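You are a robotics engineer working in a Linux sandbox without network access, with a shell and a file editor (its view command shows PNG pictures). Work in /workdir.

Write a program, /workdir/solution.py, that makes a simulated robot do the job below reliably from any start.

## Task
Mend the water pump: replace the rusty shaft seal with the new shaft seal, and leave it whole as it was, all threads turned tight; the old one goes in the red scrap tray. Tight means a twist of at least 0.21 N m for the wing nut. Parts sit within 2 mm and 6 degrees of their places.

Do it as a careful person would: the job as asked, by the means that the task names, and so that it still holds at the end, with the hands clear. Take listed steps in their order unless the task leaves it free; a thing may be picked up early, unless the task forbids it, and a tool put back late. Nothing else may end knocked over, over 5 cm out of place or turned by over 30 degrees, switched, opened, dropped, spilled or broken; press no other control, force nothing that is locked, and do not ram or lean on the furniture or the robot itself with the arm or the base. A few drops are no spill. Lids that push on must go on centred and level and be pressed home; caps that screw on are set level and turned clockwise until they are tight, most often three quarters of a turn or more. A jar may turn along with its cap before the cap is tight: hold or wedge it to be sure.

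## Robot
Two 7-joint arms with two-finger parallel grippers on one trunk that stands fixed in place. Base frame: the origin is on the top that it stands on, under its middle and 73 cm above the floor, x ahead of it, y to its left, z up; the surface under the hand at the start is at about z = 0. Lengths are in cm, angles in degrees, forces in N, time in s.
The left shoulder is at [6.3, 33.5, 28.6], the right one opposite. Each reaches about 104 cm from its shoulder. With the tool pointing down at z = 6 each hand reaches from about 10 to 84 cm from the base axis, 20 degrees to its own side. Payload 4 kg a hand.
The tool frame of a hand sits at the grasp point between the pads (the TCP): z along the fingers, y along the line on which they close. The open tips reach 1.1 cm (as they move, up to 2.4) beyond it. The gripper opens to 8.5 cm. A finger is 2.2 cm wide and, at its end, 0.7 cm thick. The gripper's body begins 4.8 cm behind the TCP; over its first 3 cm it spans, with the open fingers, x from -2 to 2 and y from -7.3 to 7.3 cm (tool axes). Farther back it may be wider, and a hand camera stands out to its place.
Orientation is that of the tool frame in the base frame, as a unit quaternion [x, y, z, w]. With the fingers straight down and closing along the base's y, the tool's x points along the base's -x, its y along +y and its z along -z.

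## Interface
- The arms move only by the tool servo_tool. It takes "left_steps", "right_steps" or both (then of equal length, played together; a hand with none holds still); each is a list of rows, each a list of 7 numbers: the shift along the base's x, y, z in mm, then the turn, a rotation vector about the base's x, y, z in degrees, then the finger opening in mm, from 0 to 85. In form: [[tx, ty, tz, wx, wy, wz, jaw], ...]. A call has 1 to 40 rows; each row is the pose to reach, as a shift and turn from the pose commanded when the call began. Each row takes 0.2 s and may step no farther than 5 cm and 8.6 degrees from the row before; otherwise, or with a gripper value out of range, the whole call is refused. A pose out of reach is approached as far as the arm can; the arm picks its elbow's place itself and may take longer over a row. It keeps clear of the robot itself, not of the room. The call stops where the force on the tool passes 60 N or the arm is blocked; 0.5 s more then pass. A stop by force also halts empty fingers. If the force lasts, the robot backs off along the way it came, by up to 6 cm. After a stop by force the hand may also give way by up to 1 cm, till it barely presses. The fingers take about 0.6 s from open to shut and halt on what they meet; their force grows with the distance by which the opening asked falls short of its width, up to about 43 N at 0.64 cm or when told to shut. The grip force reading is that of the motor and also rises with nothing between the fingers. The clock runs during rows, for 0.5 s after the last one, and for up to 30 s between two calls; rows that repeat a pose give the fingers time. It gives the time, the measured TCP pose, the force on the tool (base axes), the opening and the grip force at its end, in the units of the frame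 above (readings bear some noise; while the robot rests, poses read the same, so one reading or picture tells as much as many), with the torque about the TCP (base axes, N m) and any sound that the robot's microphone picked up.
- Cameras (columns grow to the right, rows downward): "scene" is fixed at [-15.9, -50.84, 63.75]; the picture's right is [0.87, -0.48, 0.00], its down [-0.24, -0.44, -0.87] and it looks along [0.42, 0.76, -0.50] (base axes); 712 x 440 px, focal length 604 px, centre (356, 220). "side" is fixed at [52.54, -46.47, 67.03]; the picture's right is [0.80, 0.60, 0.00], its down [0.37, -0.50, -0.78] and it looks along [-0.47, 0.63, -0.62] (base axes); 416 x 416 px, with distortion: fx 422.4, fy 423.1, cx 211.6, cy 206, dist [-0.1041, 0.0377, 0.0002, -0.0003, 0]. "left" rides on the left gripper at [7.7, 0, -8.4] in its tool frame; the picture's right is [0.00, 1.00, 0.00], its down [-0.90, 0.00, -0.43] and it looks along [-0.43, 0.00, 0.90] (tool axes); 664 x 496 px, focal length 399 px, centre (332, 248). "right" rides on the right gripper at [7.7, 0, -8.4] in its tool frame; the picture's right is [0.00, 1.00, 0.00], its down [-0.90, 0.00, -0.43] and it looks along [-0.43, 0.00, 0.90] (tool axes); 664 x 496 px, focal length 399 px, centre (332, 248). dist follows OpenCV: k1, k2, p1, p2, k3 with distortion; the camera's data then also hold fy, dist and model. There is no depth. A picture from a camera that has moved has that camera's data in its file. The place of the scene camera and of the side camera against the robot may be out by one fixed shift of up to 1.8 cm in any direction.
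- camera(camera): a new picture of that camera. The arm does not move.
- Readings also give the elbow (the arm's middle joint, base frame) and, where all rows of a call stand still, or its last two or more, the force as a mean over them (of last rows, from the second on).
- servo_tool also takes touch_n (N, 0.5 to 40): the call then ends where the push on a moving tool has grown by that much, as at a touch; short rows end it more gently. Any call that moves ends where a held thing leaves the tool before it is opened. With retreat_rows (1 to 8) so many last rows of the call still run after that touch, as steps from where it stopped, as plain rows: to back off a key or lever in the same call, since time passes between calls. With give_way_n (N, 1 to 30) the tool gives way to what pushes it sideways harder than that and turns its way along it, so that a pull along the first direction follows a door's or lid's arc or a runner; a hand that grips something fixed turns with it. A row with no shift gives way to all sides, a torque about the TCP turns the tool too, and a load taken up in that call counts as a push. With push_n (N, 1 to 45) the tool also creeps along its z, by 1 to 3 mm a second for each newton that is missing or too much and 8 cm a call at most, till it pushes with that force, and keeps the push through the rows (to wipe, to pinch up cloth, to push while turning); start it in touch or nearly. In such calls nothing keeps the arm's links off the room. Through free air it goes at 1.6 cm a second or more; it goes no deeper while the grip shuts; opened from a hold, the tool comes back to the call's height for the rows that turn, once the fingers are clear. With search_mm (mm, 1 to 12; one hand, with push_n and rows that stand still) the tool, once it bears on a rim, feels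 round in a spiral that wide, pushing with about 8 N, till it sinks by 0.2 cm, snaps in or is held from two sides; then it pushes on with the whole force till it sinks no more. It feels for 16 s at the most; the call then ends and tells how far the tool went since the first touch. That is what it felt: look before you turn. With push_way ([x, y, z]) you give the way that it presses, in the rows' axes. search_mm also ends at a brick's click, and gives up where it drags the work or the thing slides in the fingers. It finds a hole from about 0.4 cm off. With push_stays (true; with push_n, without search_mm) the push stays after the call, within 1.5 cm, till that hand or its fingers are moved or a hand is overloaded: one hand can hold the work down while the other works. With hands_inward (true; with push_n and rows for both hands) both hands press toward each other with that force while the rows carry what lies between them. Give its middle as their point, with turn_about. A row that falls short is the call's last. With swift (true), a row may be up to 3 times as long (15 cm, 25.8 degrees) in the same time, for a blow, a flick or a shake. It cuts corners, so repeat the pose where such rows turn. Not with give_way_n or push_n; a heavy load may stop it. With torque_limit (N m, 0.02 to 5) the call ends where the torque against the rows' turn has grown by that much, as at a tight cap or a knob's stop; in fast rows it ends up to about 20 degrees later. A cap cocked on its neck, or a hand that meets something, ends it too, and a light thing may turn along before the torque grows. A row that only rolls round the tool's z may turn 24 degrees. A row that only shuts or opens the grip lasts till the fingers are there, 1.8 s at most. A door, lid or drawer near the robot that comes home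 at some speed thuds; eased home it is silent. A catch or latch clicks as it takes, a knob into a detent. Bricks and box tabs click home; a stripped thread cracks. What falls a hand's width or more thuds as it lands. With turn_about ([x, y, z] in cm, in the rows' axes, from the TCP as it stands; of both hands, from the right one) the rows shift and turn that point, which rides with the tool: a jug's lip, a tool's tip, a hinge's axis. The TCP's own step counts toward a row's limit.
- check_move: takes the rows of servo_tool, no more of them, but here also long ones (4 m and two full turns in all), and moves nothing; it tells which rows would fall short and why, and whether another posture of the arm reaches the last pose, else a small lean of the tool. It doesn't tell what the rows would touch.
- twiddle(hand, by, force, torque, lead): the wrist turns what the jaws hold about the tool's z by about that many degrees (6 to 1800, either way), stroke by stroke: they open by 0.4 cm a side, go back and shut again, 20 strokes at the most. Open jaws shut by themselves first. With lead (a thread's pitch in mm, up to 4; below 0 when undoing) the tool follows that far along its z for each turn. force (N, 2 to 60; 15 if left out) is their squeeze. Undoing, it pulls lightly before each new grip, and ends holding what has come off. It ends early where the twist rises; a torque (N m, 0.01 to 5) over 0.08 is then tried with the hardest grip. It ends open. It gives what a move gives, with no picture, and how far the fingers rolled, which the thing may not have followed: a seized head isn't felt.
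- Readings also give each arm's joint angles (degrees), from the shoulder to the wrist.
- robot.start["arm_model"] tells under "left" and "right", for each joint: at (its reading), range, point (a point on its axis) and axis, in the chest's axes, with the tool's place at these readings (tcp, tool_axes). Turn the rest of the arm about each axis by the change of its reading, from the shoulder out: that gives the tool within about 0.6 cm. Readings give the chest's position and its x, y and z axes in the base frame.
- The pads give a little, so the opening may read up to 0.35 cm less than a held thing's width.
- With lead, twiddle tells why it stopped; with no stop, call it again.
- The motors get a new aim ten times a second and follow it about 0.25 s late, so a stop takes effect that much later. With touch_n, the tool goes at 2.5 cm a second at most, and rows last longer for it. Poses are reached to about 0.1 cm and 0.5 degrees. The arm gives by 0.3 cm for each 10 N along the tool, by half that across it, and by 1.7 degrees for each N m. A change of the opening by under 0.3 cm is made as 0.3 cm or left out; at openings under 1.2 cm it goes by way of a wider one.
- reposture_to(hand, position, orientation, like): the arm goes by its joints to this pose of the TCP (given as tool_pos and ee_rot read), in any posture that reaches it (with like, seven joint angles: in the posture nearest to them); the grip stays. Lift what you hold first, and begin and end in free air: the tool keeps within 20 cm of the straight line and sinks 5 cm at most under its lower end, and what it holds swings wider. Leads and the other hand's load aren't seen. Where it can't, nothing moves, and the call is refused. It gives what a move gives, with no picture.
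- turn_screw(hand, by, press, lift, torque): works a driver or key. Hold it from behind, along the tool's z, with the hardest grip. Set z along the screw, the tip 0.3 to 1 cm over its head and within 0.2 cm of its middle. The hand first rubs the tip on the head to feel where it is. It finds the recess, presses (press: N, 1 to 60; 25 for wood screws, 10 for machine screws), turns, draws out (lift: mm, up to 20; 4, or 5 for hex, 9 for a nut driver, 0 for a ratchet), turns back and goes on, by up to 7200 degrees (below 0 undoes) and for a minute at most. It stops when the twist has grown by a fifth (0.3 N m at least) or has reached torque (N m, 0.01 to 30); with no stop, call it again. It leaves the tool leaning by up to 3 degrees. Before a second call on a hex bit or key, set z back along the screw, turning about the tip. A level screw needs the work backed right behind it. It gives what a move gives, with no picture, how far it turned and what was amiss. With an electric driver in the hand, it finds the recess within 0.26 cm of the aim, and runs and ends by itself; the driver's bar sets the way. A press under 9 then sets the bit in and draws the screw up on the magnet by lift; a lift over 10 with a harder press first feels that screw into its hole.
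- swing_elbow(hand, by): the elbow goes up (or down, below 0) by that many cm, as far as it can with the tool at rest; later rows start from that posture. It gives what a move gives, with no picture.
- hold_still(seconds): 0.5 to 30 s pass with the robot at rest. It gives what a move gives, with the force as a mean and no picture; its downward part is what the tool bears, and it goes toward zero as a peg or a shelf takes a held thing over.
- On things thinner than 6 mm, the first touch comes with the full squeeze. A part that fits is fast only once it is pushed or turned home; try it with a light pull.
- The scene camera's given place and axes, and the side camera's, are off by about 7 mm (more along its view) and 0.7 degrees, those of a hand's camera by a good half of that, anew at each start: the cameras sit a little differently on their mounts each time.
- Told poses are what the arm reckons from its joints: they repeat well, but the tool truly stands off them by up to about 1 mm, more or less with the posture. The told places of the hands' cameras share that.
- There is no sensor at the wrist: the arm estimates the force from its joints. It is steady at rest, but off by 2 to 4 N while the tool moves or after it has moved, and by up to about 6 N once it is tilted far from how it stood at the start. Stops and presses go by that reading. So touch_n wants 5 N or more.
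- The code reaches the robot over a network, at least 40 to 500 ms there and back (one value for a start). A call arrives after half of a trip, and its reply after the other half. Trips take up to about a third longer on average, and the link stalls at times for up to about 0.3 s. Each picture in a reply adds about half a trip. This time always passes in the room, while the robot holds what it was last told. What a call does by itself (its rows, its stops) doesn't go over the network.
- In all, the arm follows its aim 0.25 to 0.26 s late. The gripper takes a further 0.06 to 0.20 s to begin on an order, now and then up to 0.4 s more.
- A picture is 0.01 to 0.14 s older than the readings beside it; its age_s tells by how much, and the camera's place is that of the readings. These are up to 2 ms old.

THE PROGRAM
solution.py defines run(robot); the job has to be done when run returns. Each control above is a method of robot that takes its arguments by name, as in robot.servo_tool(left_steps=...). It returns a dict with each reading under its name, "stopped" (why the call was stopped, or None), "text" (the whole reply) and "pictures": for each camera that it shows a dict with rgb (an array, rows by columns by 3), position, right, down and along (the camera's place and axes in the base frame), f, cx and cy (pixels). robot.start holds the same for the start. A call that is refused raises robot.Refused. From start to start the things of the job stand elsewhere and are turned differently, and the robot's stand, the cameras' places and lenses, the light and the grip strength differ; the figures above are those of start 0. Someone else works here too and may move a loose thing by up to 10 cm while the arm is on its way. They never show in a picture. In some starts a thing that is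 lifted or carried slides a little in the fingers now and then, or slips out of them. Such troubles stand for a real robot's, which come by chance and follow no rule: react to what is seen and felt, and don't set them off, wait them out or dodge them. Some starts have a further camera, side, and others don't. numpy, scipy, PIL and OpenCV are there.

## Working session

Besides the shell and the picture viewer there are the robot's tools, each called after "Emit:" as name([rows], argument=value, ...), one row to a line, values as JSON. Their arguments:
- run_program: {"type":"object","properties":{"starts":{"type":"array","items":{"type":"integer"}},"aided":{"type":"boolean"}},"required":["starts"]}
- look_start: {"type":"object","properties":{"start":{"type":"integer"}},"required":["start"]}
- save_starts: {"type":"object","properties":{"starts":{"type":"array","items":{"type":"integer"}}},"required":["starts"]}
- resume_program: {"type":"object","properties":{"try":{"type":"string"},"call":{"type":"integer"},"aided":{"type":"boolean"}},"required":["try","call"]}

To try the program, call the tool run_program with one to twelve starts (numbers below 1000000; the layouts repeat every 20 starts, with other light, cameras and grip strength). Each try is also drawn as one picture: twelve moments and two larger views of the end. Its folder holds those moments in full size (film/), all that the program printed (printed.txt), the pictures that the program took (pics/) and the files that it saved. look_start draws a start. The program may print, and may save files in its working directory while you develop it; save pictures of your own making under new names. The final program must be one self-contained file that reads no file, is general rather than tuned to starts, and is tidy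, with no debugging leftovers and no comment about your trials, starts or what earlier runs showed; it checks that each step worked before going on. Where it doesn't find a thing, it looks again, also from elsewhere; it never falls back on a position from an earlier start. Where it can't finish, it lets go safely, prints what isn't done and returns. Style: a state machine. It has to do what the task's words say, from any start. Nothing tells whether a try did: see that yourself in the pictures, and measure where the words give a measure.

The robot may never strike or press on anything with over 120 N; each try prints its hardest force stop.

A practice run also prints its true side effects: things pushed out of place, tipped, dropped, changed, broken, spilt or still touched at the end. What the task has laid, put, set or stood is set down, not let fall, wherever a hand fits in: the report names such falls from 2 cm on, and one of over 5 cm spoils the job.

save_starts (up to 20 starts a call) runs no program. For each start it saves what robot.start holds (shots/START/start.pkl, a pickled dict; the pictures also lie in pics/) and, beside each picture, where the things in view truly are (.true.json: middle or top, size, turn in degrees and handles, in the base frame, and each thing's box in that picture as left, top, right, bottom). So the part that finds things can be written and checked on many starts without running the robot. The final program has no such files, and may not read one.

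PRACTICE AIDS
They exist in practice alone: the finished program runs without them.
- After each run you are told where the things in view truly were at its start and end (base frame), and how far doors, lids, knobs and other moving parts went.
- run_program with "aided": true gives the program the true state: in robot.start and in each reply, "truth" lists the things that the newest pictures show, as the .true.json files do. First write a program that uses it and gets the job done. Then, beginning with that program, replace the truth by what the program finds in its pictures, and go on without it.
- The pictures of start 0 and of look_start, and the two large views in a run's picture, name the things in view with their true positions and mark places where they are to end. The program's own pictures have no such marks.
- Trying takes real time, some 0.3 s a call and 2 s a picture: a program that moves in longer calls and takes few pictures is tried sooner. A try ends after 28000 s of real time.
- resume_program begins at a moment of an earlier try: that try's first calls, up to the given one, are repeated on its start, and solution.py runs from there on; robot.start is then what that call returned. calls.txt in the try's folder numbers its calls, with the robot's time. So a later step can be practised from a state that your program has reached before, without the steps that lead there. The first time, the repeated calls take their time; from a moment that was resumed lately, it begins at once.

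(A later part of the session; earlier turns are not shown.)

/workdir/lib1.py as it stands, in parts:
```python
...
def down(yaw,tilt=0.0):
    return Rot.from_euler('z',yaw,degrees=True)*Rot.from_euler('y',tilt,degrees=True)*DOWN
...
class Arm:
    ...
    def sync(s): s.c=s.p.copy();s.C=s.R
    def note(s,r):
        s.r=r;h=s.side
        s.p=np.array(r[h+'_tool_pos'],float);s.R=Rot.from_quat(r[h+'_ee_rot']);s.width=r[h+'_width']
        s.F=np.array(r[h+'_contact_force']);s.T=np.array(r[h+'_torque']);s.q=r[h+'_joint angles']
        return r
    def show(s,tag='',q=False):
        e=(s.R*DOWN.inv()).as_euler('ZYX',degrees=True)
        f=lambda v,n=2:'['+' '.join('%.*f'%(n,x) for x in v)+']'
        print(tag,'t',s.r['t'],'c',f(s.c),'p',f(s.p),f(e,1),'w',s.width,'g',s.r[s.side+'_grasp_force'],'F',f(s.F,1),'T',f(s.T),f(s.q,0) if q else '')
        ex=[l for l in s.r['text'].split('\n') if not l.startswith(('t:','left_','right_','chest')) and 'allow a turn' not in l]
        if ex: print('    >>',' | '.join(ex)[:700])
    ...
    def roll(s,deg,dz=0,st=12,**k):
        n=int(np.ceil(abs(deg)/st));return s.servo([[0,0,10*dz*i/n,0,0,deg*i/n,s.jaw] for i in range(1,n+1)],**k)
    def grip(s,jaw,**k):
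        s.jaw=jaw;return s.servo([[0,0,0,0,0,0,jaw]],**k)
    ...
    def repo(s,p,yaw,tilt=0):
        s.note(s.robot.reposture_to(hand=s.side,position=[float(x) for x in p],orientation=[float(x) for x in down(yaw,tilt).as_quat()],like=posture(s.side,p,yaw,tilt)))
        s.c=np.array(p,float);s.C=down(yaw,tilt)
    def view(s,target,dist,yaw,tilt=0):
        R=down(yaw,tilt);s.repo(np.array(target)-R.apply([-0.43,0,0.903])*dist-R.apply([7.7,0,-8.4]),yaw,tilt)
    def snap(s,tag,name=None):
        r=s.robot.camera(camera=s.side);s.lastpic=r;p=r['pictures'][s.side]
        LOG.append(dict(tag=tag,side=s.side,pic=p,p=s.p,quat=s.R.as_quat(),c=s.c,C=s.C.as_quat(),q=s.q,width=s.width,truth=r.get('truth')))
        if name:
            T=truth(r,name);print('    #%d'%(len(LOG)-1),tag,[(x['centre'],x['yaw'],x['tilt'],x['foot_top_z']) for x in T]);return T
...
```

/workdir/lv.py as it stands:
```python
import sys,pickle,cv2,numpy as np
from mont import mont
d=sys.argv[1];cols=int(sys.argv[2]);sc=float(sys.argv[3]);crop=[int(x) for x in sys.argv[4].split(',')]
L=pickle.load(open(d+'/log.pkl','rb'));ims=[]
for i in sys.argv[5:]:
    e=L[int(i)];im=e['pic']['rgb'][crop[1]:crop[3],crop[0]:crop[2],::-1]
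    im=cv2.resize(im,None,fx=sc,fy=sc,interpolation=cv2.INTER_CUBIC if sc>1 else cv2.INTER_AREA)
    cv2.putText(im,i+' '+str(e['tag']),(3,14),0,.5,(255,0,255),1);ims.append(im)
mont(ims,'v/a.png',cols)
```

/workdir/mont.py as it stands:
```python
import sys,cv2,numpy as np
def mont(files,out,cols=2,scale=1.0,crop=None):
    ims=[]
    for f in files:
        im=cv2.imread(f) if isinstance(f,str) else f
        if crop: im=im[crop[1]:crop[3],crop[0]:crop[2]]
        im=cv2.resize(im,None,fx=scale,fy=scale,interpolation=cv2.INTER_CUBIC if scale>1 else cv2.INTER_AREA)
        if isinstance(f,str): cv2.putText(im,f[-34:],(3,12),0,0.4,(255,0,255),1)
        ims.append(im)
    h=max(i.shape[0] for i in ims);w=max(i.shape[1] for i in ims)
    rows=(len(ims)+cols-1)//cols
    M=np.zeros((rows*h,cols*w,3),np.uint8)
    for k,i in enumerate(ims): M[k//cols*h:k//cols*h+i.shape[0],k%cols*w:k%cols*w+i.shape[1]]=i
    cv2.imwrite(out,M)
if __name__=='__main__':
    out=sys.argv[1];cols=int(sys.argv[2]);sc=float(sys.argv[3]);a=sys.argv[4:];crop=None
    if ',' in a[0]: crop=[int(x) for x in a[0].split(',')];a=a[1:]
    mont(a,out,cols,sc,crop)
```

Emit:
resume_program(try="runs/009_start0", call=258, aided=true)

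```text
start 0: the program ran to its end; ended at 608 s after 51 calls; force stops 0; side effects: pu nut1 is still touched; picture: runs/011_start0/film.png
truly, at the start (base frame, cm): new shaft seal middle [28.1, 5.7, 0.8], turned -69.0 degrees; brass impeller middle [24.0, -7.0, 13.2], turned -90.0 degrees; pump cover middle [22.8, -7.0, 13.4], turned -90.0 degrees; wing nut middle [24.0, -1.4, 15.0], turned -90.0 degrees; wing nut middle [24.0, -12.6, 15.0], turned -90.0 degrees; red scrap tray top [23.8, 16.3, 0.4], turned 98.0 degrees; leaflet middle [42.8, 6.3, 13.3], turned -91.0 degrees; red scrap tray middle [23.8, 16.3, 1.5], turned 98.0 degrees
truly, at the end (base frame, cm): new shaft seal middle [28.1, 5.7, 0.8], turned -69.0 degrees; brass impeller middle [24.0, -7.0, 13.2], turned -90.0 degrees; pump cover middle [22.8, -7.0, 13.4], turned -90.0 degrees; wing nut middle [20.9, -21.0, 1.0], turned 91.0 degrees; wing nut middle [24.0, -12.6, 15.0], turned 37.0 degrees; red scrap tray top [23.8, 16.3, 0.4], turned 98.0 degrees; leaflet middle [42.8, 6.3, 13.3], turned -91.0 degrees; red scrap tray middle [23.8, 16.3, 1.5], turned 98.0 degrees
5]
 29.6 0.56 12.5 1.48 [-0.3  0.8 -1.1]
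      [([24.0, -12.6, 15.0], 57.0, 0, [14.1, 16.0])]
 26.6 0.55 13.7 1.48 [-0.7  1.  -1.7]
 23.6 0.55 14.4 1.52 [-0.7  0.2 -1.4]
 20.6 0.49 15.2 1.56 [-1.5 -1.6 -2. ]
 17.6 0.56 15.3 1.56 [-1.3 -2.  -2.4]
      [([24.0, -12.6, 15.0], 47.0, 0, [14.1, 16.0])]
 14.6 0.53 16.7 1.6 [-2.  -1.7 -2. ]
 11.6 0.83 18.1 1.6 [-1.7  0.5 -2. ]
 8.6 0.65 21.5 1.63 [-0.9  0.2 -1.7]
 5.6 0.9 21.7 1.63 [ 1.1 -0.7 -1.7]
      [([24.0, -12.6, 15.0], 37.0, 0, [14.1, 16.0])]
```

```bash
cd /workdir; d=$(ls -d runs/* | tail -1); echo $d; grep . $d/printed.txt | sed 's/  */ /g' | head -100
```

```text
runs/011_start0
 48.0 0.2 4.9 1.31 [ 0.1 1.5 -0.7]
 [([24.0, -12.6, 15.0], 71.0, 0, [14.1, 16.0])]
 46.0 0.22 7.1 1.41 [ 1.6 -0.6 -0.3]
 44.0 0.28 7.7 1.41 [ 1.3 -1.6 -0.1]
 42.0 0.27 8.2 1.44 [ 1.7 -1.5 -0.3]
 40.0 0.36 8.7 1.44 [ 2.1 0.4 -0.7]
 38.0 0.46 9.7 1.44 [ 1.9 -0.4 -1.1]
 36.0 0.5 10.3 1.48 [ 2. 0.9 -2. ]
 34.0 0.49 10.6 1.48 [ 1.9 0.3 -1.6]
 32.0 0.58 11.1 1.48 [ 1.6 0.8 -1. ]
 30.0 0.47 16.8 1.52 [ 1.9 -0.6 -1.6]
 [([24.0, -12.6, 15.0], 58.0, 0, [14.1, 16.0])]
free 63.4 -0.02 0.5 1.16 [0.1 0.1 1.1] stopped in row 4 (left hand): the held thing left the tool; the commanded pose is now the measured one
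 [([24.0, -12.6, 15.0], 57.0, 0, [14.1, 16.0])]
undo 65.4 0.0 0.0 1.16 [-0.1 0.8 0. ]
undo 67.4 0.11 0.2 1.16 [-0.4 0.6 0. ]
undo 69.4 0.08 0.1 1.16 [-0.6 -0.3 -0.3]
undo 71.4 0.2 0.0 1.16 [-0.5 0.2 -0.8]
undo 73.4 0.12 0.0 1.16 [-0.2 0. -0.8]
undo 75.4 0.13 0.7 1.16 [-0.2 -0.1 0.2]
undo 77.4 0.08 0.3 1.2 [ 0.4 0.1 -0.6]
undo 79.4 0.15 2.8 1.23 [ 0.5 -0.2 -1.1]
undo 81.4 0.08 4.8 1.31 [ 1. -0.7 -1.2]
undo 83.4 -0.18 7.6 1.41 [ 0.1 -0.5 -1. ]
undo 85.4 -0.31 12.7 1.48 [ 0. -0.2 -0.8]
undo 87.4 -0.13 12.8 1.48 [ 0. 0.8 -0.5]
 [([24.0, -12.6, 15.0], 61.0, 0, [14.1, 16.0])]
 53.6 0.1 0.0 1.08 [-1.1 1.3 -1. ] stopped in row 3 (left hand): the held thing left the tool; the commanded pose is now the measured one
 [([24.0, -12.6, 15.0], 61.0, 0, [14.1, 16.0])]
 50.6 0.06 0.1 1.08 [ 0.3 -0.3 -1.9]
 47.6 0.24 0.1 1.08 [-0.5 -0.2 -1.5]
 44.6 -0.06 0.2 1.08 [ 0.4 -0.2 -1.3]
 41.6 0.15 1.6 1.16 [ 0.5 -0.4 -1.3]
 [([24.0, -12.6, 15.0], 61.0, 0, [14.1, 16.0])]
 38.6 0.24 5.1 1.27 [ 0.3 0.1 -1. ]
 35.6 0.32 9.2 1.37 [ 0.3 0.4 -1.3]
 32.6 0.47 11.2 1.44 [ 0.7 0.6 -1.5]
 29.6 0.56 12.5 1.48 [-0.3 0.8 -1.1]
 [([24.0, -12.6, 15.0], 57.0, 0, [14.1, 16.0])]
 26.6 0.55 13.7 1.48 [-0.7 1. -1.7]
 23.6 0.55 14.4 1.52 [-0.7 0.2 -1.4]
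 20.6 0.49 15.2 1.56 [-1.5 -1.6 -2. ]
 17.6 0.56 15.3 1.56 [-1.3 -2. -2.4]
 [([24.0, -12.6, 15.0], 47.0, 0, [14.1, 16.0])]
 14.6 0.53 16.7 1.6 [-2. -1.7 -2. ]
 11.6 0.83 18.1 1.6 [-1.7 0.5 -2. ]
 8.6 0.65 21.5 1.63 [-0.9 0.2 -1.7]
 5.6 0.9 21.7 1.63 [ 1.1 -0.7 -1.7]
 [([24.0, -12.6, 15.0], 37.0, 0, [14.1, 16.0])]
```

```bash
cd /workdir && cat > e8.py <<'E'
def main(robot):
    r=Arm(robot,'right');a=Arm(robot,'left')
    r.repo([26,-20,27],0)
    R=down(-90,-64.5);c=np.array([26,22,40.])
    a.note(robot.reposture_to(hand='left',position=list(map(float,c-R.apply([7.7,0,-8.4]))),orientation=list(map(float,R.as_quat()))));a.sync();a.show(q=True)
    for yaw,jaw in [(0,85),(-90,85),(-90,45),(-90,20),(180,45),(90,45)]:
        r.repo([26,-20,27],yaw);r.grip(jaw);a.snap((yaw,jaw));r.show(q=True)
    print(robot.check_move(right_steps=[[-100,0,0,0,0,0,45],[-200,0,0,0,0,0,45],[-260,200,0,0,0,0,45]]))
    print(robot.check_move(right_steps=[[10,0,0,0,0,0,45]]))
E
cat lib1.py e8.py > solution.py
```

```text
(no output)
```

Emit:
run_program(starts=[3], aided=true)

```text
start 3: the program ran to its end; ended at 39 s after 22 calls; force stops 0; side effects: none; picture: runs/012_start3/film.png
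truly, at the start (base frame, cm): new shaft seal middle [23.5, -17.7, 0.8], turned 120.0 degrees; brass impeller middle [29.0, -2.0, 13.2], turned -90.0 degrees; pump cover middle [27.8, -2.0, 13.4], turned -90.0 degrees; wing nut middle [29.0, 3.6, 15.0], turned -90.0 degrees; wing nut middle [29.0, -7.6, 15.0], turned -90.0 degrees; red scrap tray top [23.9, 20.6, 0.4], turned -81.0 degrees; leaflet middle [56.3, -1.5, 13.3], turned -78.0 degrees
truly, at the end (base frame, cm): new shaft seal middle [23.5, -17.7, 0.8], turned 120.0 degrees; pump cover middle [27.8, -2.0, 13.4], turned -90.0 degrees; wing nut middle [29.0, 3.6, 15.0], turned -90.0 degrees; wing nut middle [29.0, -7.6, 15.0], turned -90.0 degrees; red scrap tray top [23.9, 20.6, 0.4], turned -81.0 degrees; leaflet middle [56.3, -1.5, 13.3], turned -78.0 degrees; red scrap tray middle [23.9, 20.6, 1.5], turned -81.0 degrees
ame': 'wing nut', 'centre': [29.0, -7.6, 15.0], 'size': [3.2, 1.5, 1.9], 'yaw': -90.0, 'tilt': 0, 'foot_top_z': [14.1, 16.0]}, {'name': 'red scrap tray', 'top': [23.9, 20.6, 0.4], 'size': [12.0, 9.0], 'yaw': -81.0}, {'name': 'leaflet', 'centre': [56.3, -1.5, 13.3], 'size': [42.0, 19.3, 26.5], 'yaw': -78.0, 'tilt': 0, 'foot_top_z': [0.0, 26.5]}, {'name': 'red scrap tray', 'centre': [23.9, 20.6, 1.5], 'size': [13.0, 10.0, 3.0], 'yaw': -81.0, 'tilt': 0, 'foot_top_z': [0.0, 3.0]}], 'pictures': {}}
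```

```bash
cd /workdir && d=$(ls -d runs/* | tail -1); echo $d; grep . $d/printed.txt | tail -2| cut -c1-900; cat > g.py <<E
import pickle,cv2,numpy as np
from mont import mont
def proj(p,X):
    d=np.array(X,float)-p['position'];z=d@p['along'];return np.stack([p['cx']+p['f']*(d@p['right'])/z,p['cy']+p['f']*(d@p['down'])/z],-1)
L=pickle.load(open('$d/log.pkl','rb'));ims=[]
for e in L[:4]:
    xs=np.arange(-14,14,1/16);zs=np.arange(32,-4,-1/16)
    X=np.stack(np.broadcast_arrays(26+xs[None],-20.,27+zs[:,None]),-1);uv=proj(e['pic'],X).astype('f4')
    im=cv2.remap(e['pic']['rgb'][:,:,::-1].copy(),uv[...,0],uv[...,1],cv2.INTER_CUBIC);im=(255*(im/255)**.6).astype('u1')
    for x in range(-14,14,2): cv2.line(im,((x+14)*16,0),((x+14)*16,999),(255,128,0) if x else (0,0,255),1);cv2.putText(im,str(x),((x+14)*16,12),0,.35,(0,0,255))
    for z in range(-4,32,2): cv2.line(im,(0,(32-z)*16),(999,(32-z)*16),(255,128,0) if z else (0,0,255),1);cv2.putText(im,str(z),(0,(32-z)*16),0,.35,(0,0,255))
    ims.append(im)
mont(ims,'v/a.png',4)
# mast
N=[];C=[]
for s,a,b in [(0,(262,385),(90,0)),(4,(450,318),(620,0)),(15,((1553-1281)/.6,(925-792)/.6),((1605-1281)/.6,0)),(6,((975-854)/.6,(400-264)/.6),((930-854)/.6,0))]:
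    p=pickle.load(open(f'shots/{s}/start.pkl','rb'))['pictures']['scene']
    r=[p['along']+(u-p['cx'])/p['f']*p['right']+(v-p['cy'])/p['f']*p['down'] for u,v in (a,b)]
    n=np.cross(*r);n/=np.linalg.norm(n);N.append(n);C.append(p['position'])
    t=np.linalg.lstsq(r[0][:2,None],-p['position'][:2],rcond=None)[0];print(p['position']+t*r[0])
N=np.array(N);C=np.array(C)
for z in [10,30,50,70,90]:
    x,res,*_=np.linalg.lstsq(N[:,:2],(N*C).sum(1)-N[:,2]*z,rcond=None);print(z,x,res)
E
python3 g.py
```

```text
runs/012_start3
{'stopped': None, 'text': "right hand would fall short: row 3 (row 3: the arm would meet the robot's body; short by 3.4 cm and 0.0 degrees; no clear posture reaches the last pose from here)", 'right hand would fall short': "row 3 (row 3: the arm would meet the robot's body; short by 3.4 cm and 0.0 degrees; no clear posture reaches the last pose from here)", 'truth': [{'name': 'new shaft seal', 'centre': [23.5, -17.7, 0.8], 'size': [2.6, 2.6, 1.5], 'yaw': 120.0, 'tilt': 0, 'foot_top_z': [0.0, 1.5]}, {'name': 'pump cover', 'centre': [27.8, -2.0, 13.4], 'size': [12.9, 10.8, 6.0], 'yaw': -90.0, 'tilt': 0, 'foot_top_z': [10.4, 16.4]}, {'name': 'wing nut', 'centre': [29.0, 3.6, 15.0], 'size': [3.2, 1.5, 1.9], 'yaw': -90.0, 'tilt': 0, 'foot_top_z': [14.1, 16.0]}, {'name': 'wing nut', 'centre': [29.0, -7.6, 15.0], 'size': [3.2, 1.5, 1.9], 'yaw': -90.0, 'tilt': 0, 'foot_top_z': [14.1, 16.0]}, {'n
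{'stopped': None, 'text': 'every row is in reach', 'every row is in reach': '', 'truth': [{'name': 'new shaft seal', 'centre': [23.5, -17.7, 0.8], 'size': [2.6, 2.6, 1.5], 'yaw': 120.0, 'tilt': 0, 'foot_top_z': [0.0, 1.5]}, {'name': 'pump cover', 'centre': [27.8, -2.0, 13.4], 'size': [12.9, 10.8, 6.0], 'yaw': -90.0, 'tilt': 0, 'foot_top_z': [10.4, 16.4]}, {'name': 'wing nut', 'centre': [29.0, 3.6, 15.0], 'size': [3.2, 1.5, 1.9], 'yaw': -90.0, 'tilt': 0, 'foot_top_z': [14.1, 16.0]}, {'name': 'wing nut', 'centre': [29.0, -7.6, 15.0], 'size': [3.2, 1.5, 1.9], 'yaw': -90.0, 'tilt': 0, 'foot_top_z': [14.1, 16.0]}, {'name': 'red scrap tray', 'top': [23.9, 20.6, 0.4], 'size': [12.0, 9.0], 'yaw': -81.0}, {'name': 'leaflet', 'centre': [56.3, -1.5, 13.3], 'size': [42.0, 19.3, 26.5], 'yaw': -78.0, 'tilt': 0, 'foot_top_z': [0.0, 26.5]}, {'name': 'red scrap tray', 'centre': [23.9, 20.6, 1.5], 'size':
[-0.3256652   0.09956933 11.36322784]
[-1.42786492 -1.23163857 15.06560201]
[-0.04138336  0.04846395 11.48033921]
[-0.96333939 -0.11275997 13.51767116]
10 [-0.27951939 -0.46171366] [0.07350995]
30 [-4.65154383 -0.49082131] [2.56449416]
50 [-9.02356827 -0.51992896] [9.85474888]
70 [-13.39559272  -0.54903661] [21.94427412]
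90 [-17.76761716  -0.57814427] [38.83306988]
```

View /workdir/v/a.png

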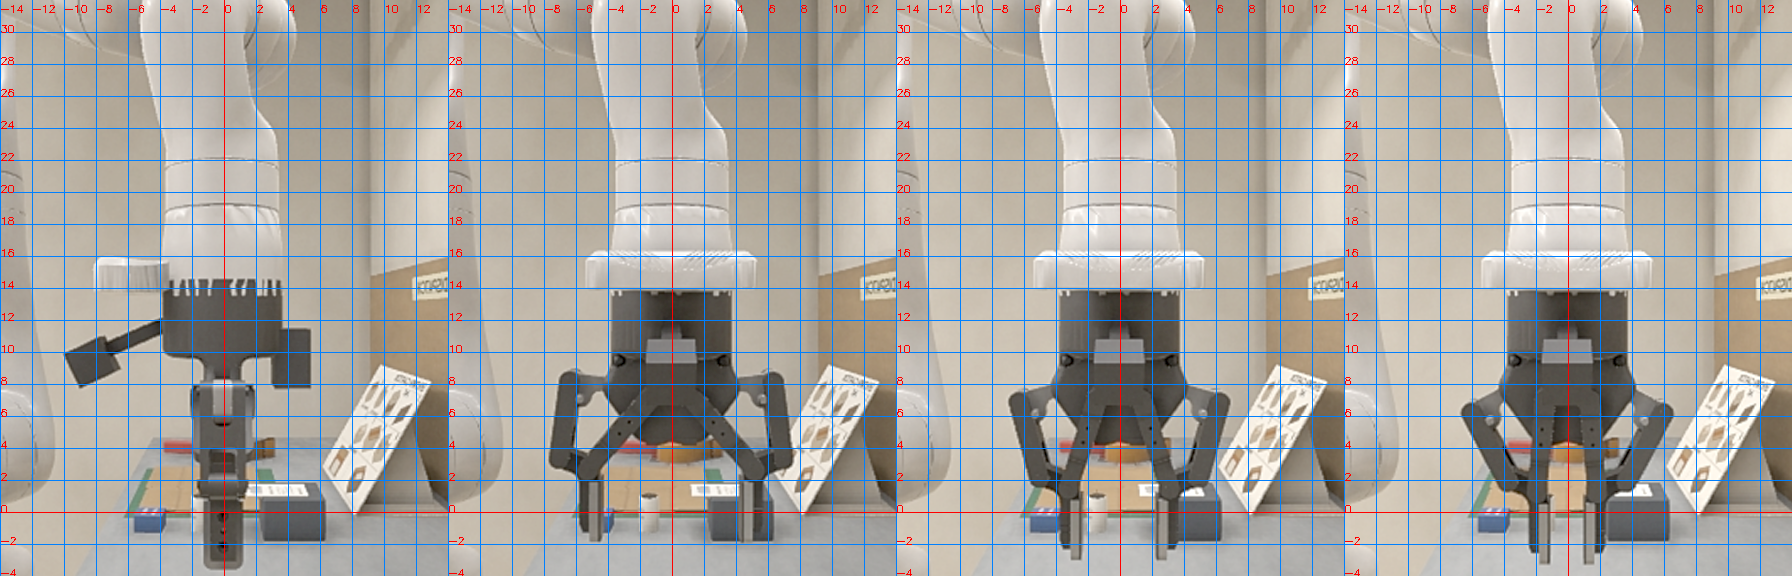

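```bash
cd /workdir && python3 -c "
import pickle
from mont import *
ims=[]
for s in [0,1,4,8]:
    L=pickle.load(open(f'runs/007_start{s}/log.pkl','rb'))
    for i,y in [(4,240),(6,330),(7,325),(8,325),(9,325),(11,265)]:
        ims.append(L[i]['pic']['rgb'][y-60:y+60,332-80:332+80,::-1])
mont(ims,'v/a.png',6,2)
"
```

```text
(no output)
```

View /workdir/v/a.png

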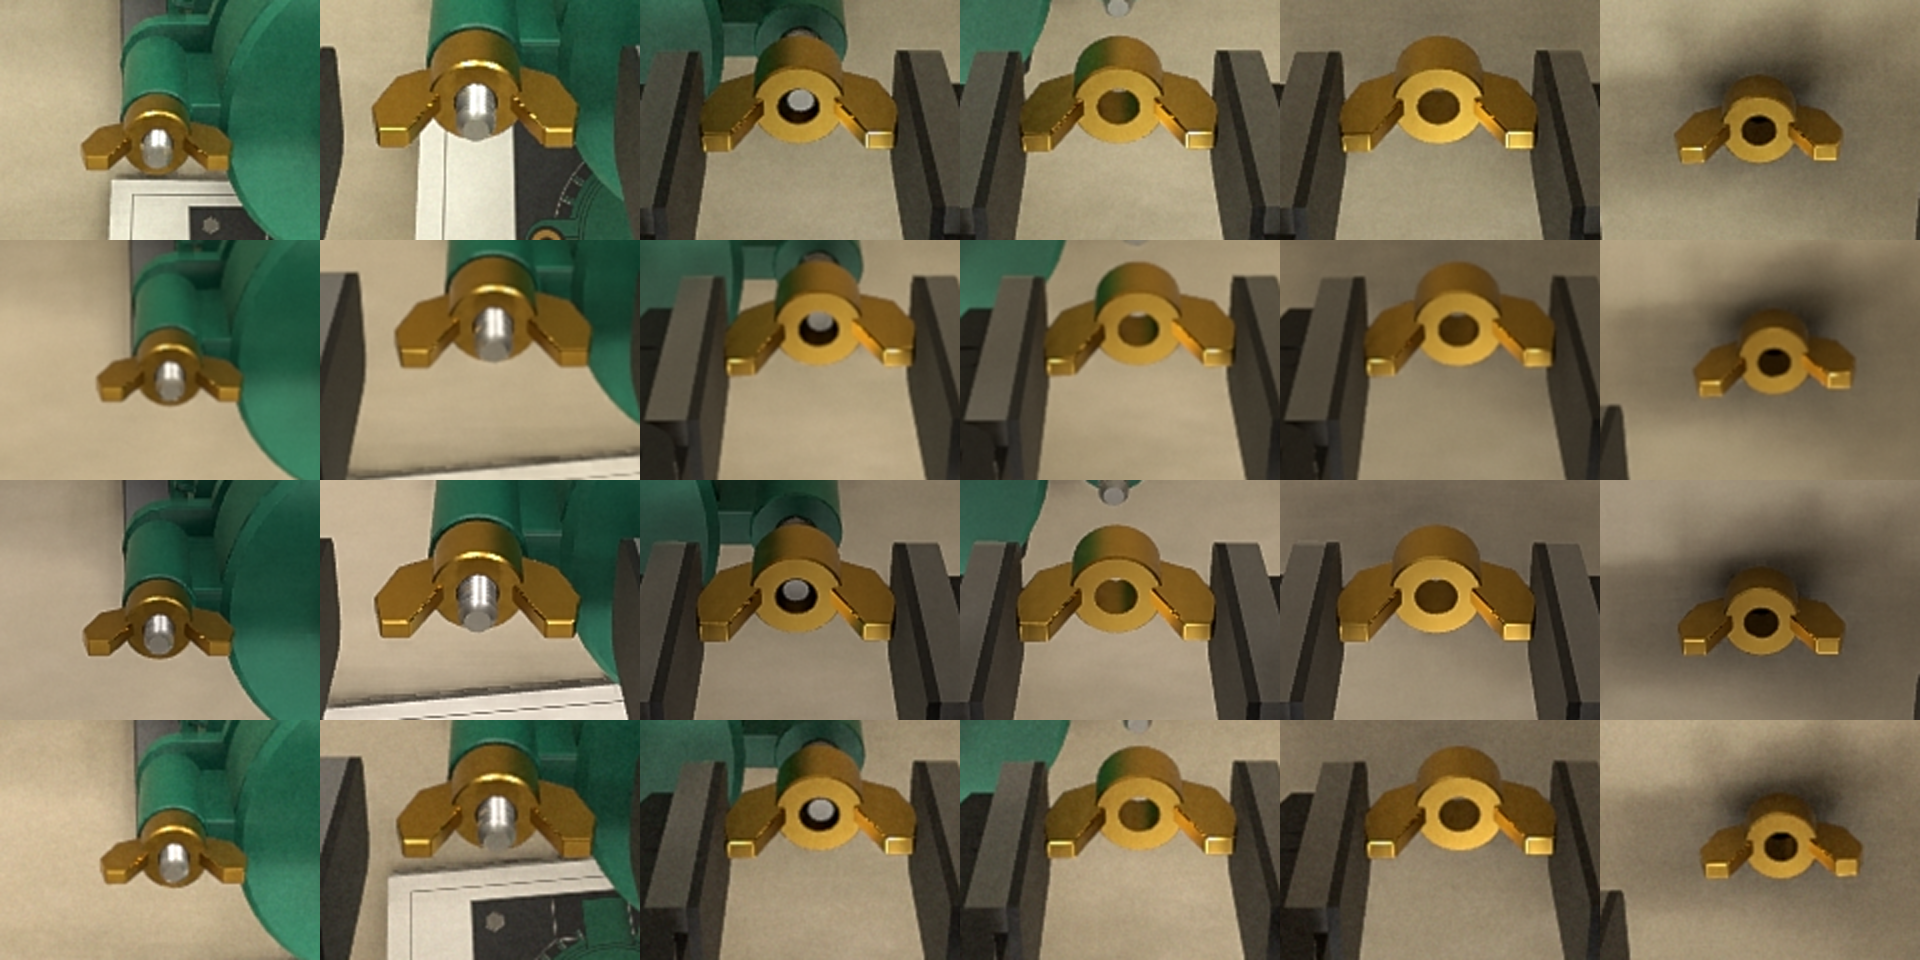

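```bash
cd /workdir
mkdir -p src && cat > src/a_geom.py <<'E'
import numpy as np
import cv2
from scipy.optimize import least_squares, minimize
from scipy.spatial.transform import Rotation


# ------------------------------------------------------------------ geometry

UP = np.array([0.0, 0.0, 1.0])


def turn(axis, degrees):
    """Rotation matrix about 'x', 'y' or 'z'."""
    c, s = np.cos(np.radians(degrees)), np.sin(np.radians(degrees))
    i = "xyz".index(axis)
    j, k = (i + 1) % 3, (i + 2) % 3
    m = np.eye(3)
    m[j, j], m[j, k], m[k, j], m[k, k] = c, -s, s, c
    return m


def spin(vector):
    """Rotation matrix of a rotation vector in degrees."""
    return Rotation.from_rotvec(vector, degrees=True).as_matrix()


def spin_of(matrix):
    """Rotation vector, in degrees, of a rotation matrix."""
    return Rotation.from_matrix(matrix).as_rotvec(degrees=True)


def heading(vector):
    return float(np.degrees(np.arctan2(vector[1], vector[0])))


def wrap(angle, period=360.0):
    return (angle + period / 2) % period - period / 2


def unit(vectors):
    return vectors / (np.linalg.norm(vectors, axis=-1, keepdims=True) + 1e-12)


def apart(a, b):
    """Distance between two points as seen from above."""
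    return float(np.hypot(a[0] - b[0], a[1] - b[1]))


class Pose:
    """A rigid frame: origin t and axes R (as columns)."""

    def __init__(self, t=(0, 0, 0), R=None):
        self.t = np.array(t, float)
        self.R = np.eye(3) if R is None else R

    def __call__(self, points):
        return np.asarray(points, float) @ self.R.T + self.t

    def __matmul__(self, other):
        return Pose(self(other.t), self.R @ other.R)

    def inverse(self):
        return Pose(-self.t @ self.R, self.R.T)

    def local(self, points):
        return (np.asarray(points, float) - self.t) @ self.R

    def shifted(self, shift):
        return Pose(self.t + shift, self.R)

    def raised(self, height):
        return self.shifted(UP * height)

    def at_height(self, z):
        return self.raised(z - self.t[2])

    def turned(self, degrees):
        """The same frame, turned about the vertical through its origin."""
        return Pose(self.t, turn("z", degrees) @ self.R)

    @property
    def yaw(self):
        return heading(self.R[:, 1]) - 90.0

    @property
    def lean(self):
        return float(np.degrees(np.arccos(np.clip(self.R[2, 2], -1, 1))))


def upright(x, y, z=0.0, yaw=0.0):
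    return Pose((x, y, z), turn("z", yaw))


class Solid:
    """A circle (given by its radius) or an anticlockwise convex polygon,
    drawn out along the z axis of its frame from low to high."""

    def __init__(self, section, low, high, frame=None, bore=0.0, tint=None, traced=True):
        self.low, self.high, self.bore = low, high, bore
        self.frame = frame or Pose()
        self.tint, self.traced = tint, traced
        self.radius = section if np.isscalar(section) else None
        if self.radius:
            rims = [self._circle(r) for r in (self.radius, bore) if r]
            outline = rims[0][0]
        else:
            outline = np.array(section, float)
            sides = np.roll(outline, -1, 0) - outline
            self.normals = unit(sides[:, ::-1] * [1, -1])
            self.offsets = (self.normals * outline).sum(1)
            rims = [self._line(*pair) for pair in zip(outline, sides)]
        points, tangents = (np.vstack(column) for column in zip(*rims))
        self.corners = self.frame(self._at_both_ends(outline))
        self.points = self.frame(self._at_both_ends(points))
        self.tangents = np.tile(tangents, (2, 1)) @ self.frame.R[:, :2].T

    @staticmethod
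    def _circle(radius):
        a = np.linspace(0, 2 * np.pi, int(20 + 14 * radius), endpoint=False)
        return radius * np.c_[np.cos(a), np.sin(a)], np.c_[-np.sin(a), np.cos(a)]

    @staticmethod
    def _line(start, side):
        n = int(1 + 5 * np.sqrt(np.linalg.norm(side)))
        return start + np.outer((np.arange(n) + 0.5) / n, side), np.tile(unit(side), (n, 1))

    def _at_both_ends(self, flat):
        return np.vstack([np.c_[flat, np.full(len(flat), z)] for z in (self.low, self.high)])

    def distance(self, points):
        """Roughly the distance to the surface; below zero inside."""
        p = self.frame.local(points)
        if self.radius:
            r = np.hypot(p[..., 0], p[..., 1])
            side = np.maximum(r - self.radius, self.bore - r) if self.bore else r - self.radius
        else:
            side = (p[..., :2] @ self.normals.T - self.offsets).max(-1)
        end = np.maximum(self.low - p[..., 2], p[..., 2] - self.high)
        outside = np.hypot(np.maximum(side, 0), np.maximum(end, 0))
        return outside + np.minimum(np.maximum(side, end), 0)


class Shape:
    """A thing made of solids."""

    def __init__(self, *solids):
        self.solids = solids
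        traced = [s for s in solids if s.traced] or solids
        self.points = np.vstack([s.points for s in traced])
        self.tangents = np.vstack([s.tangents for s in traced])
        self.corners = np.vstack([s.corners for s in solids])

    def distance(self, points):
        return np.min([s.distance(points) for s in self.solids], axis=0)


def box(x0, x1, y0, y1):
    return [(x0, y0), (x1, y0), (x1, y1), (x0, y1)]


def distance_to(bodies, points):
    """Distance of each point to the nearest of the (shape, pose) bodies."""
    return np.min([shape.distance(pose.local(points)) for shape, pose in bodies], axis=0)


E
cat > src/b_shapes.py <<'E'
# ------------------------------------------------------- shapes of the things
# The pump's frame: z along the shaft, the studs on y, the outlet toward -x.

ALONG_X = np.array([[0.0, 0, 1], [1, 0, 0], [0, 1, 0]])
STUDS = (-5.6, 5.6)
STUD_TOP, SHAFT_TOP = 15.7, 14.0
SEAL_SEAT, IMPELLER_SEAT, COVER_SEAT, NUT_SEAT = 10.7, 12.2, 10.4, 14.1
WING = [(0.5, 0.25), (0.75, 0.25), (1.25, 0.7), (1.6, 1.35), (1.5, 1.9), (1.1, 1.9), (0.5, 0.8)]

PUMP = Shape(
    Solid(box(-6.9, 6.9, -6.9, 6.9), 0, 0.4),
    Solid(4.8, 0.4, 8.4, traced=False),
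    Solid(box(-7.3, -3, -2.7, 2.7), 2, 6.5, traced=False),
    Solid(4.0, 8.4, COVER_SEAT, tint="green", traced=False),
    Solid(box(-1.1, 1.1, -6.7, 6.7), 9.4, COVER_SEAT, tint="green", traced=False),
    Solid(3.6, COVER_SEAT, SEAL_SEAT),
    Solid(0.5, SEAL_SEAT, SHAFT_TOP, traced=False),
    *[Solid(0.3, COVER_SEAT, STUD_TOP, Pose((0, y, 0)), traced=False) for y in STUDS])
COVER = Shape(
    Solid(3.9, 0, 4.0, bore=1.25, tint="green"),
    Solid(1.7, 4.0, 6.0, bore=1.25),
    Solid(1.1, -6.6, -3.5, Pose((0, 0, 2.0), ALONG_X), tint="green"),
    *[Solid(0.85, 0, 3.7, Pose((0, y, 0)), bore=0.35, tint="green") for y in STUDS])
NUT = Shape(
    Solid(0.75, 0, 0.8, bore=0.33, tint="brass"),
    *[Solid(WING, -0.18, 0.18, Pose(R=turn("z", a) @ ALONG_X), tint="brass") for a in (0, 180)])
IMPELLER = Shape(
    Solid(2.9, 0, 0.2, bore=0.55, tint="brass"),
    Solid(1.1, 0.2, 1.9, bore=0.55, tint="brass"))
NEW_SEAL = Shape(Solid(1.3, 0, 1.5, bore=0.55, tint="black"))
OLD_SEAL = Shape(Solid(1.3, 0, 1.5, bore=0.55, tint="rust"))
TRAY = Shape(Solid(box(-6.5, 6.5, -5, 5), 0, 3, tint="red"))


E
cat > src/c_view.py <<'E'
# -------------------------------------------------------------------- vision

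CAMERA_MOUNT = Pose((7.7, 0, -8.42), turn("y", -25.47) @ turn("z", 90))
RAY_STEPS = np.geomspace(0.06, 16, 36)


def sample(image, pixels):
    """Bilinear values of an image at an (n, m, 2) array of pixels."""
    return cv2.remap(image, pixels.astype(np.float32), None, cv2.INTER_LINEAR,
                     borderMode=cv2.BORDER_CONSTANT)


def finger_shape(width):
    """The fingers and their links in the tool frame, as they block the view."""
    w = width / 2
    solids = []
    for frame in (Pose(), Pose(R=turn("z", 180))):
        solids += [Solid(box(-1.2, 1.2, w - 0.05, w + 1.5), -2, tip_reach(width) + 0.1, frame),
                   Solid(box(-2.0, 2.0, w - 0.1, w + 4), -4.0, tip_reach(width) - 3.6, frame)]
    return Shape(*solids)


def tip_reach(width):
    """How far the finger tips stand beyond the TCP at an opening."""
    return float(np.interp(width, [0, 3, 4.5, 6, 8.5], [2.4, 2.3, 2.15, 1.9, 1.1]))


class View:
    """A picture of a hand camera, with the place it was taken from."""

    def __init__(self, picture, width, lens):
        self.rgb = cv2.GaussianBlur(picture["rgb"].astype(np.float32), (0, 0), 0.8)
        self.size = np.array(self.rgb.shape[1::-1])
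        self.f = picture["f"]
        self.centre = np.array([picture["cx"], picture["cy"]]) - 0.5
        axes = np.c_[picture["right"], picture["down"], picture["along"]]
        self.told = Pose(picture["position"], Rotation.from_matrix(axes).as_matrix())
        self.width, self.lens = width, lens
        gx, gy = (cv2.Sobel(self.rgb, -1, i, 1 - i, scale=1 / 8) for i in (1, 0))
        xx, xy, yy = (gx * gx).mean(2), (gx * gy).mean(2), (gy * gy).mean(2)
        floor = (2 + 0.02 * self.rgb.mean(2)) ** 2
        self.grain = np.dstack([xx - yy, 2 * xy]) / (xx + yy + floor)[..., None]

    @property
    def pose(self):
        return self.told.shifted(-self.lens.offset) @ self.lens.error

    @property
    def tool(self):
        return self.told.shifted(-self.lens.offset) @ CAMERA_MOUNT.inverse()

    def project(self, points, pose=None):
        p = (pose or self.pose).local(points)
        return self.centre + self.f * p[..., :2] / np.maximum(p[..., 2:], 0.5)

    def on_plane(self, pixels, z):
        """Where the rays through the pixels meet the level plane at z."""
        pose, flat = self.pose, (np.asarray(pixels, float) - self.centre) / self.f
        rays = flat @ pose.R[:, :2].T + pose.R[:, 2]
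        return pose.t + rays * (z - pose.t[2]) / np.minimum(rays[..., 2:], -1e-3)

    def silhouette(self, bodies, tint=None, scale=1.0):
        """Mask of the pixels that the bodies (or their solids of one tint) cover."""
        mask = np.zeros((self.size[::-1] * scale).round().astype(int), np.uint8)
        camera = self.pose
        for shape, pose in bodies:
            for solid in shape.solids:
                if tint in (None, solid.tint):
                    pixels = (self.project(pose(solid.corners), camera) + 0.5) * scale - 0.5
                    hull = cv2.convexHull((pixels * 16).round().astype(np.int32))
                    cv2.fillConvexPoly(mask, hull, 1, shift=4)
        return mask

    def open_field(self):
        """Mask of the pixels that the fingers leave free."""
        fingers = self.silhouette([(finger_shape(self.width), self.tool)])
        margin = 3 if self.lens.calibrated else 41
        return 1 - cv2.dilate(fingers, np.ones((margin, margin), np.uint8))

    def visible_edges(self, shape, pose, others=()):
        """The shape's edge points in sight: their indices, pixels and normals."""
        points = pose(shape.points)
        pixels = self.project(points)
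        rays = unit(self.pose.t - points)
        path = points[:, None] + rays[:, None] * RAY_STEPS[:, None]
        seen = distance_to([(shape, pose), *others], path).min(1) > -0.01
        seen &= sample(self.open_field(), pixels[None])[0] > 0
        seen &= ((pixels > 4) & (pixels < self.size - 5)).all(1)
        along = unit(self.project(pose(shape.points + 0.01 * shape.tangents)) - pixels)
        index = np.flatnonzero(seen)
        return index, pixels[index], along[index, ::-1] * [1, -1]

    def edge_match(self, pixels, normals, shifts=np.zeros((1, 2))):
        """How well the picture has edges that run as given, for each shift."""
        a, b = normals[:, 0] ** 2 - normals[:, 1] ** 2, 2 * normals[:, 0] * normals[:, 1]
        grain = sample(self.grain, shifts[:, None] + pixels)
        return (grain[..., 0] @ a + grain[..., 1] @ b) / len(pixels)

    def nearest_edges(self, pixels, normals, reach):
        """The edge of the picture next to each pixel along its normal, and its weight."""
        steps = np.arange(-reach - 1, reach + 1.1, 0.5)
        profile = sample(self.rgb, pixels[:, None] + normals[:, None] * steps[:, None])
        slope = np.linalg.norm(profile[:, 2:] - profile[:, :-2], axis=2)
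        before, here, after = slope[:, :-2], slope[:, 1:-1], slope[:, 2:]
        steps = steps[2:-2]
        merit = (here >= before) * (here >= after) * here / (here + 12)
        best = (np.arange(len(pixels)), (merit * np.exp(-(steps / reach) ** 2)).argmax(1))
        bend = np.maximum(2 * here[best] - before[best] - after[best], 1e-3)
        offset = steps[best[1]] + np.clip(0.25 * (after[best] - before[best]) / bend, -0.5, 0.5)
        found = pixels + normals * offset[:, None]
        grain = sample(self.grain, found[None])[0]
        a, b = normals[:, 0] ** 2 - normals[:, 1] ** 2, 2 * normals[:, 0] * normals[:, 1]
        return found, np.clip(grain[:, 0] * a + grain[:, 1] * b, 0, 1) * (merit[best] > 0)


class Lens:
    """What is known of a hand camera's true place."""

    def __init__(self):
        self.error = Pose()
        self.offset = np.zeros(3)
        self.calibrated = False


E
cat > dev.py <<'E'
import glob,pickle,time
exec(''.join(open(f).read() for f in sorted(glob.glob('/workdir/src/*.py'))))
from mont import mont
np.set_printoptions(suppress=True,precision=3,linewidth=200)
def load(d): return pickle.load(open(f'/workdir/runs/{d}/log.pkl','rb'))
def draw(v,raw,bodies,crop,sc=3,others=()):
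    im=cv2.resize(raw[crop[1]:crop[3],crop[0]:crop[2],::-1],None,fx=sc,fy=sc,interpolation=cv2.INTER_CUBIC)
    for i,(s,p) in enumerate(bodies):
        _,px,_=v.visible_edges(s,p,[b for j,b in enumerate(bodies) if j!=i]+list(others))
        for q in (px+.5-crop[:2])*sc-.5: cv2.circle(im,(int(round(q[0])),int(round(q[1]))),1,(255,0,255),-1)
    return im
E
cat > t1.py <<'E'
from dev import *
# free-dimension bundle adjustment on start 0
L=load('007_start0')[:4];L2=load('008_start0')
lens=Lens();lens.calibrated=True
P=upright(24,-7)
B=[(PUMP,P),(COVER,P.raised(10.4)),(NUT,P.shifted([0,5.6,14.1])),(NUT,P.shifted([0,-5.6,14.1]))]
ims=[]
for e in L[:2]:
    v=View(e['pic'],e['width'],lens);ims.append(draw(v,e['pic']['rgb'],B,[160,50,500,400],2.8))
mont(ims,'v/a.png',2)
E
python3 t1.py
```

```text
(no output)
```

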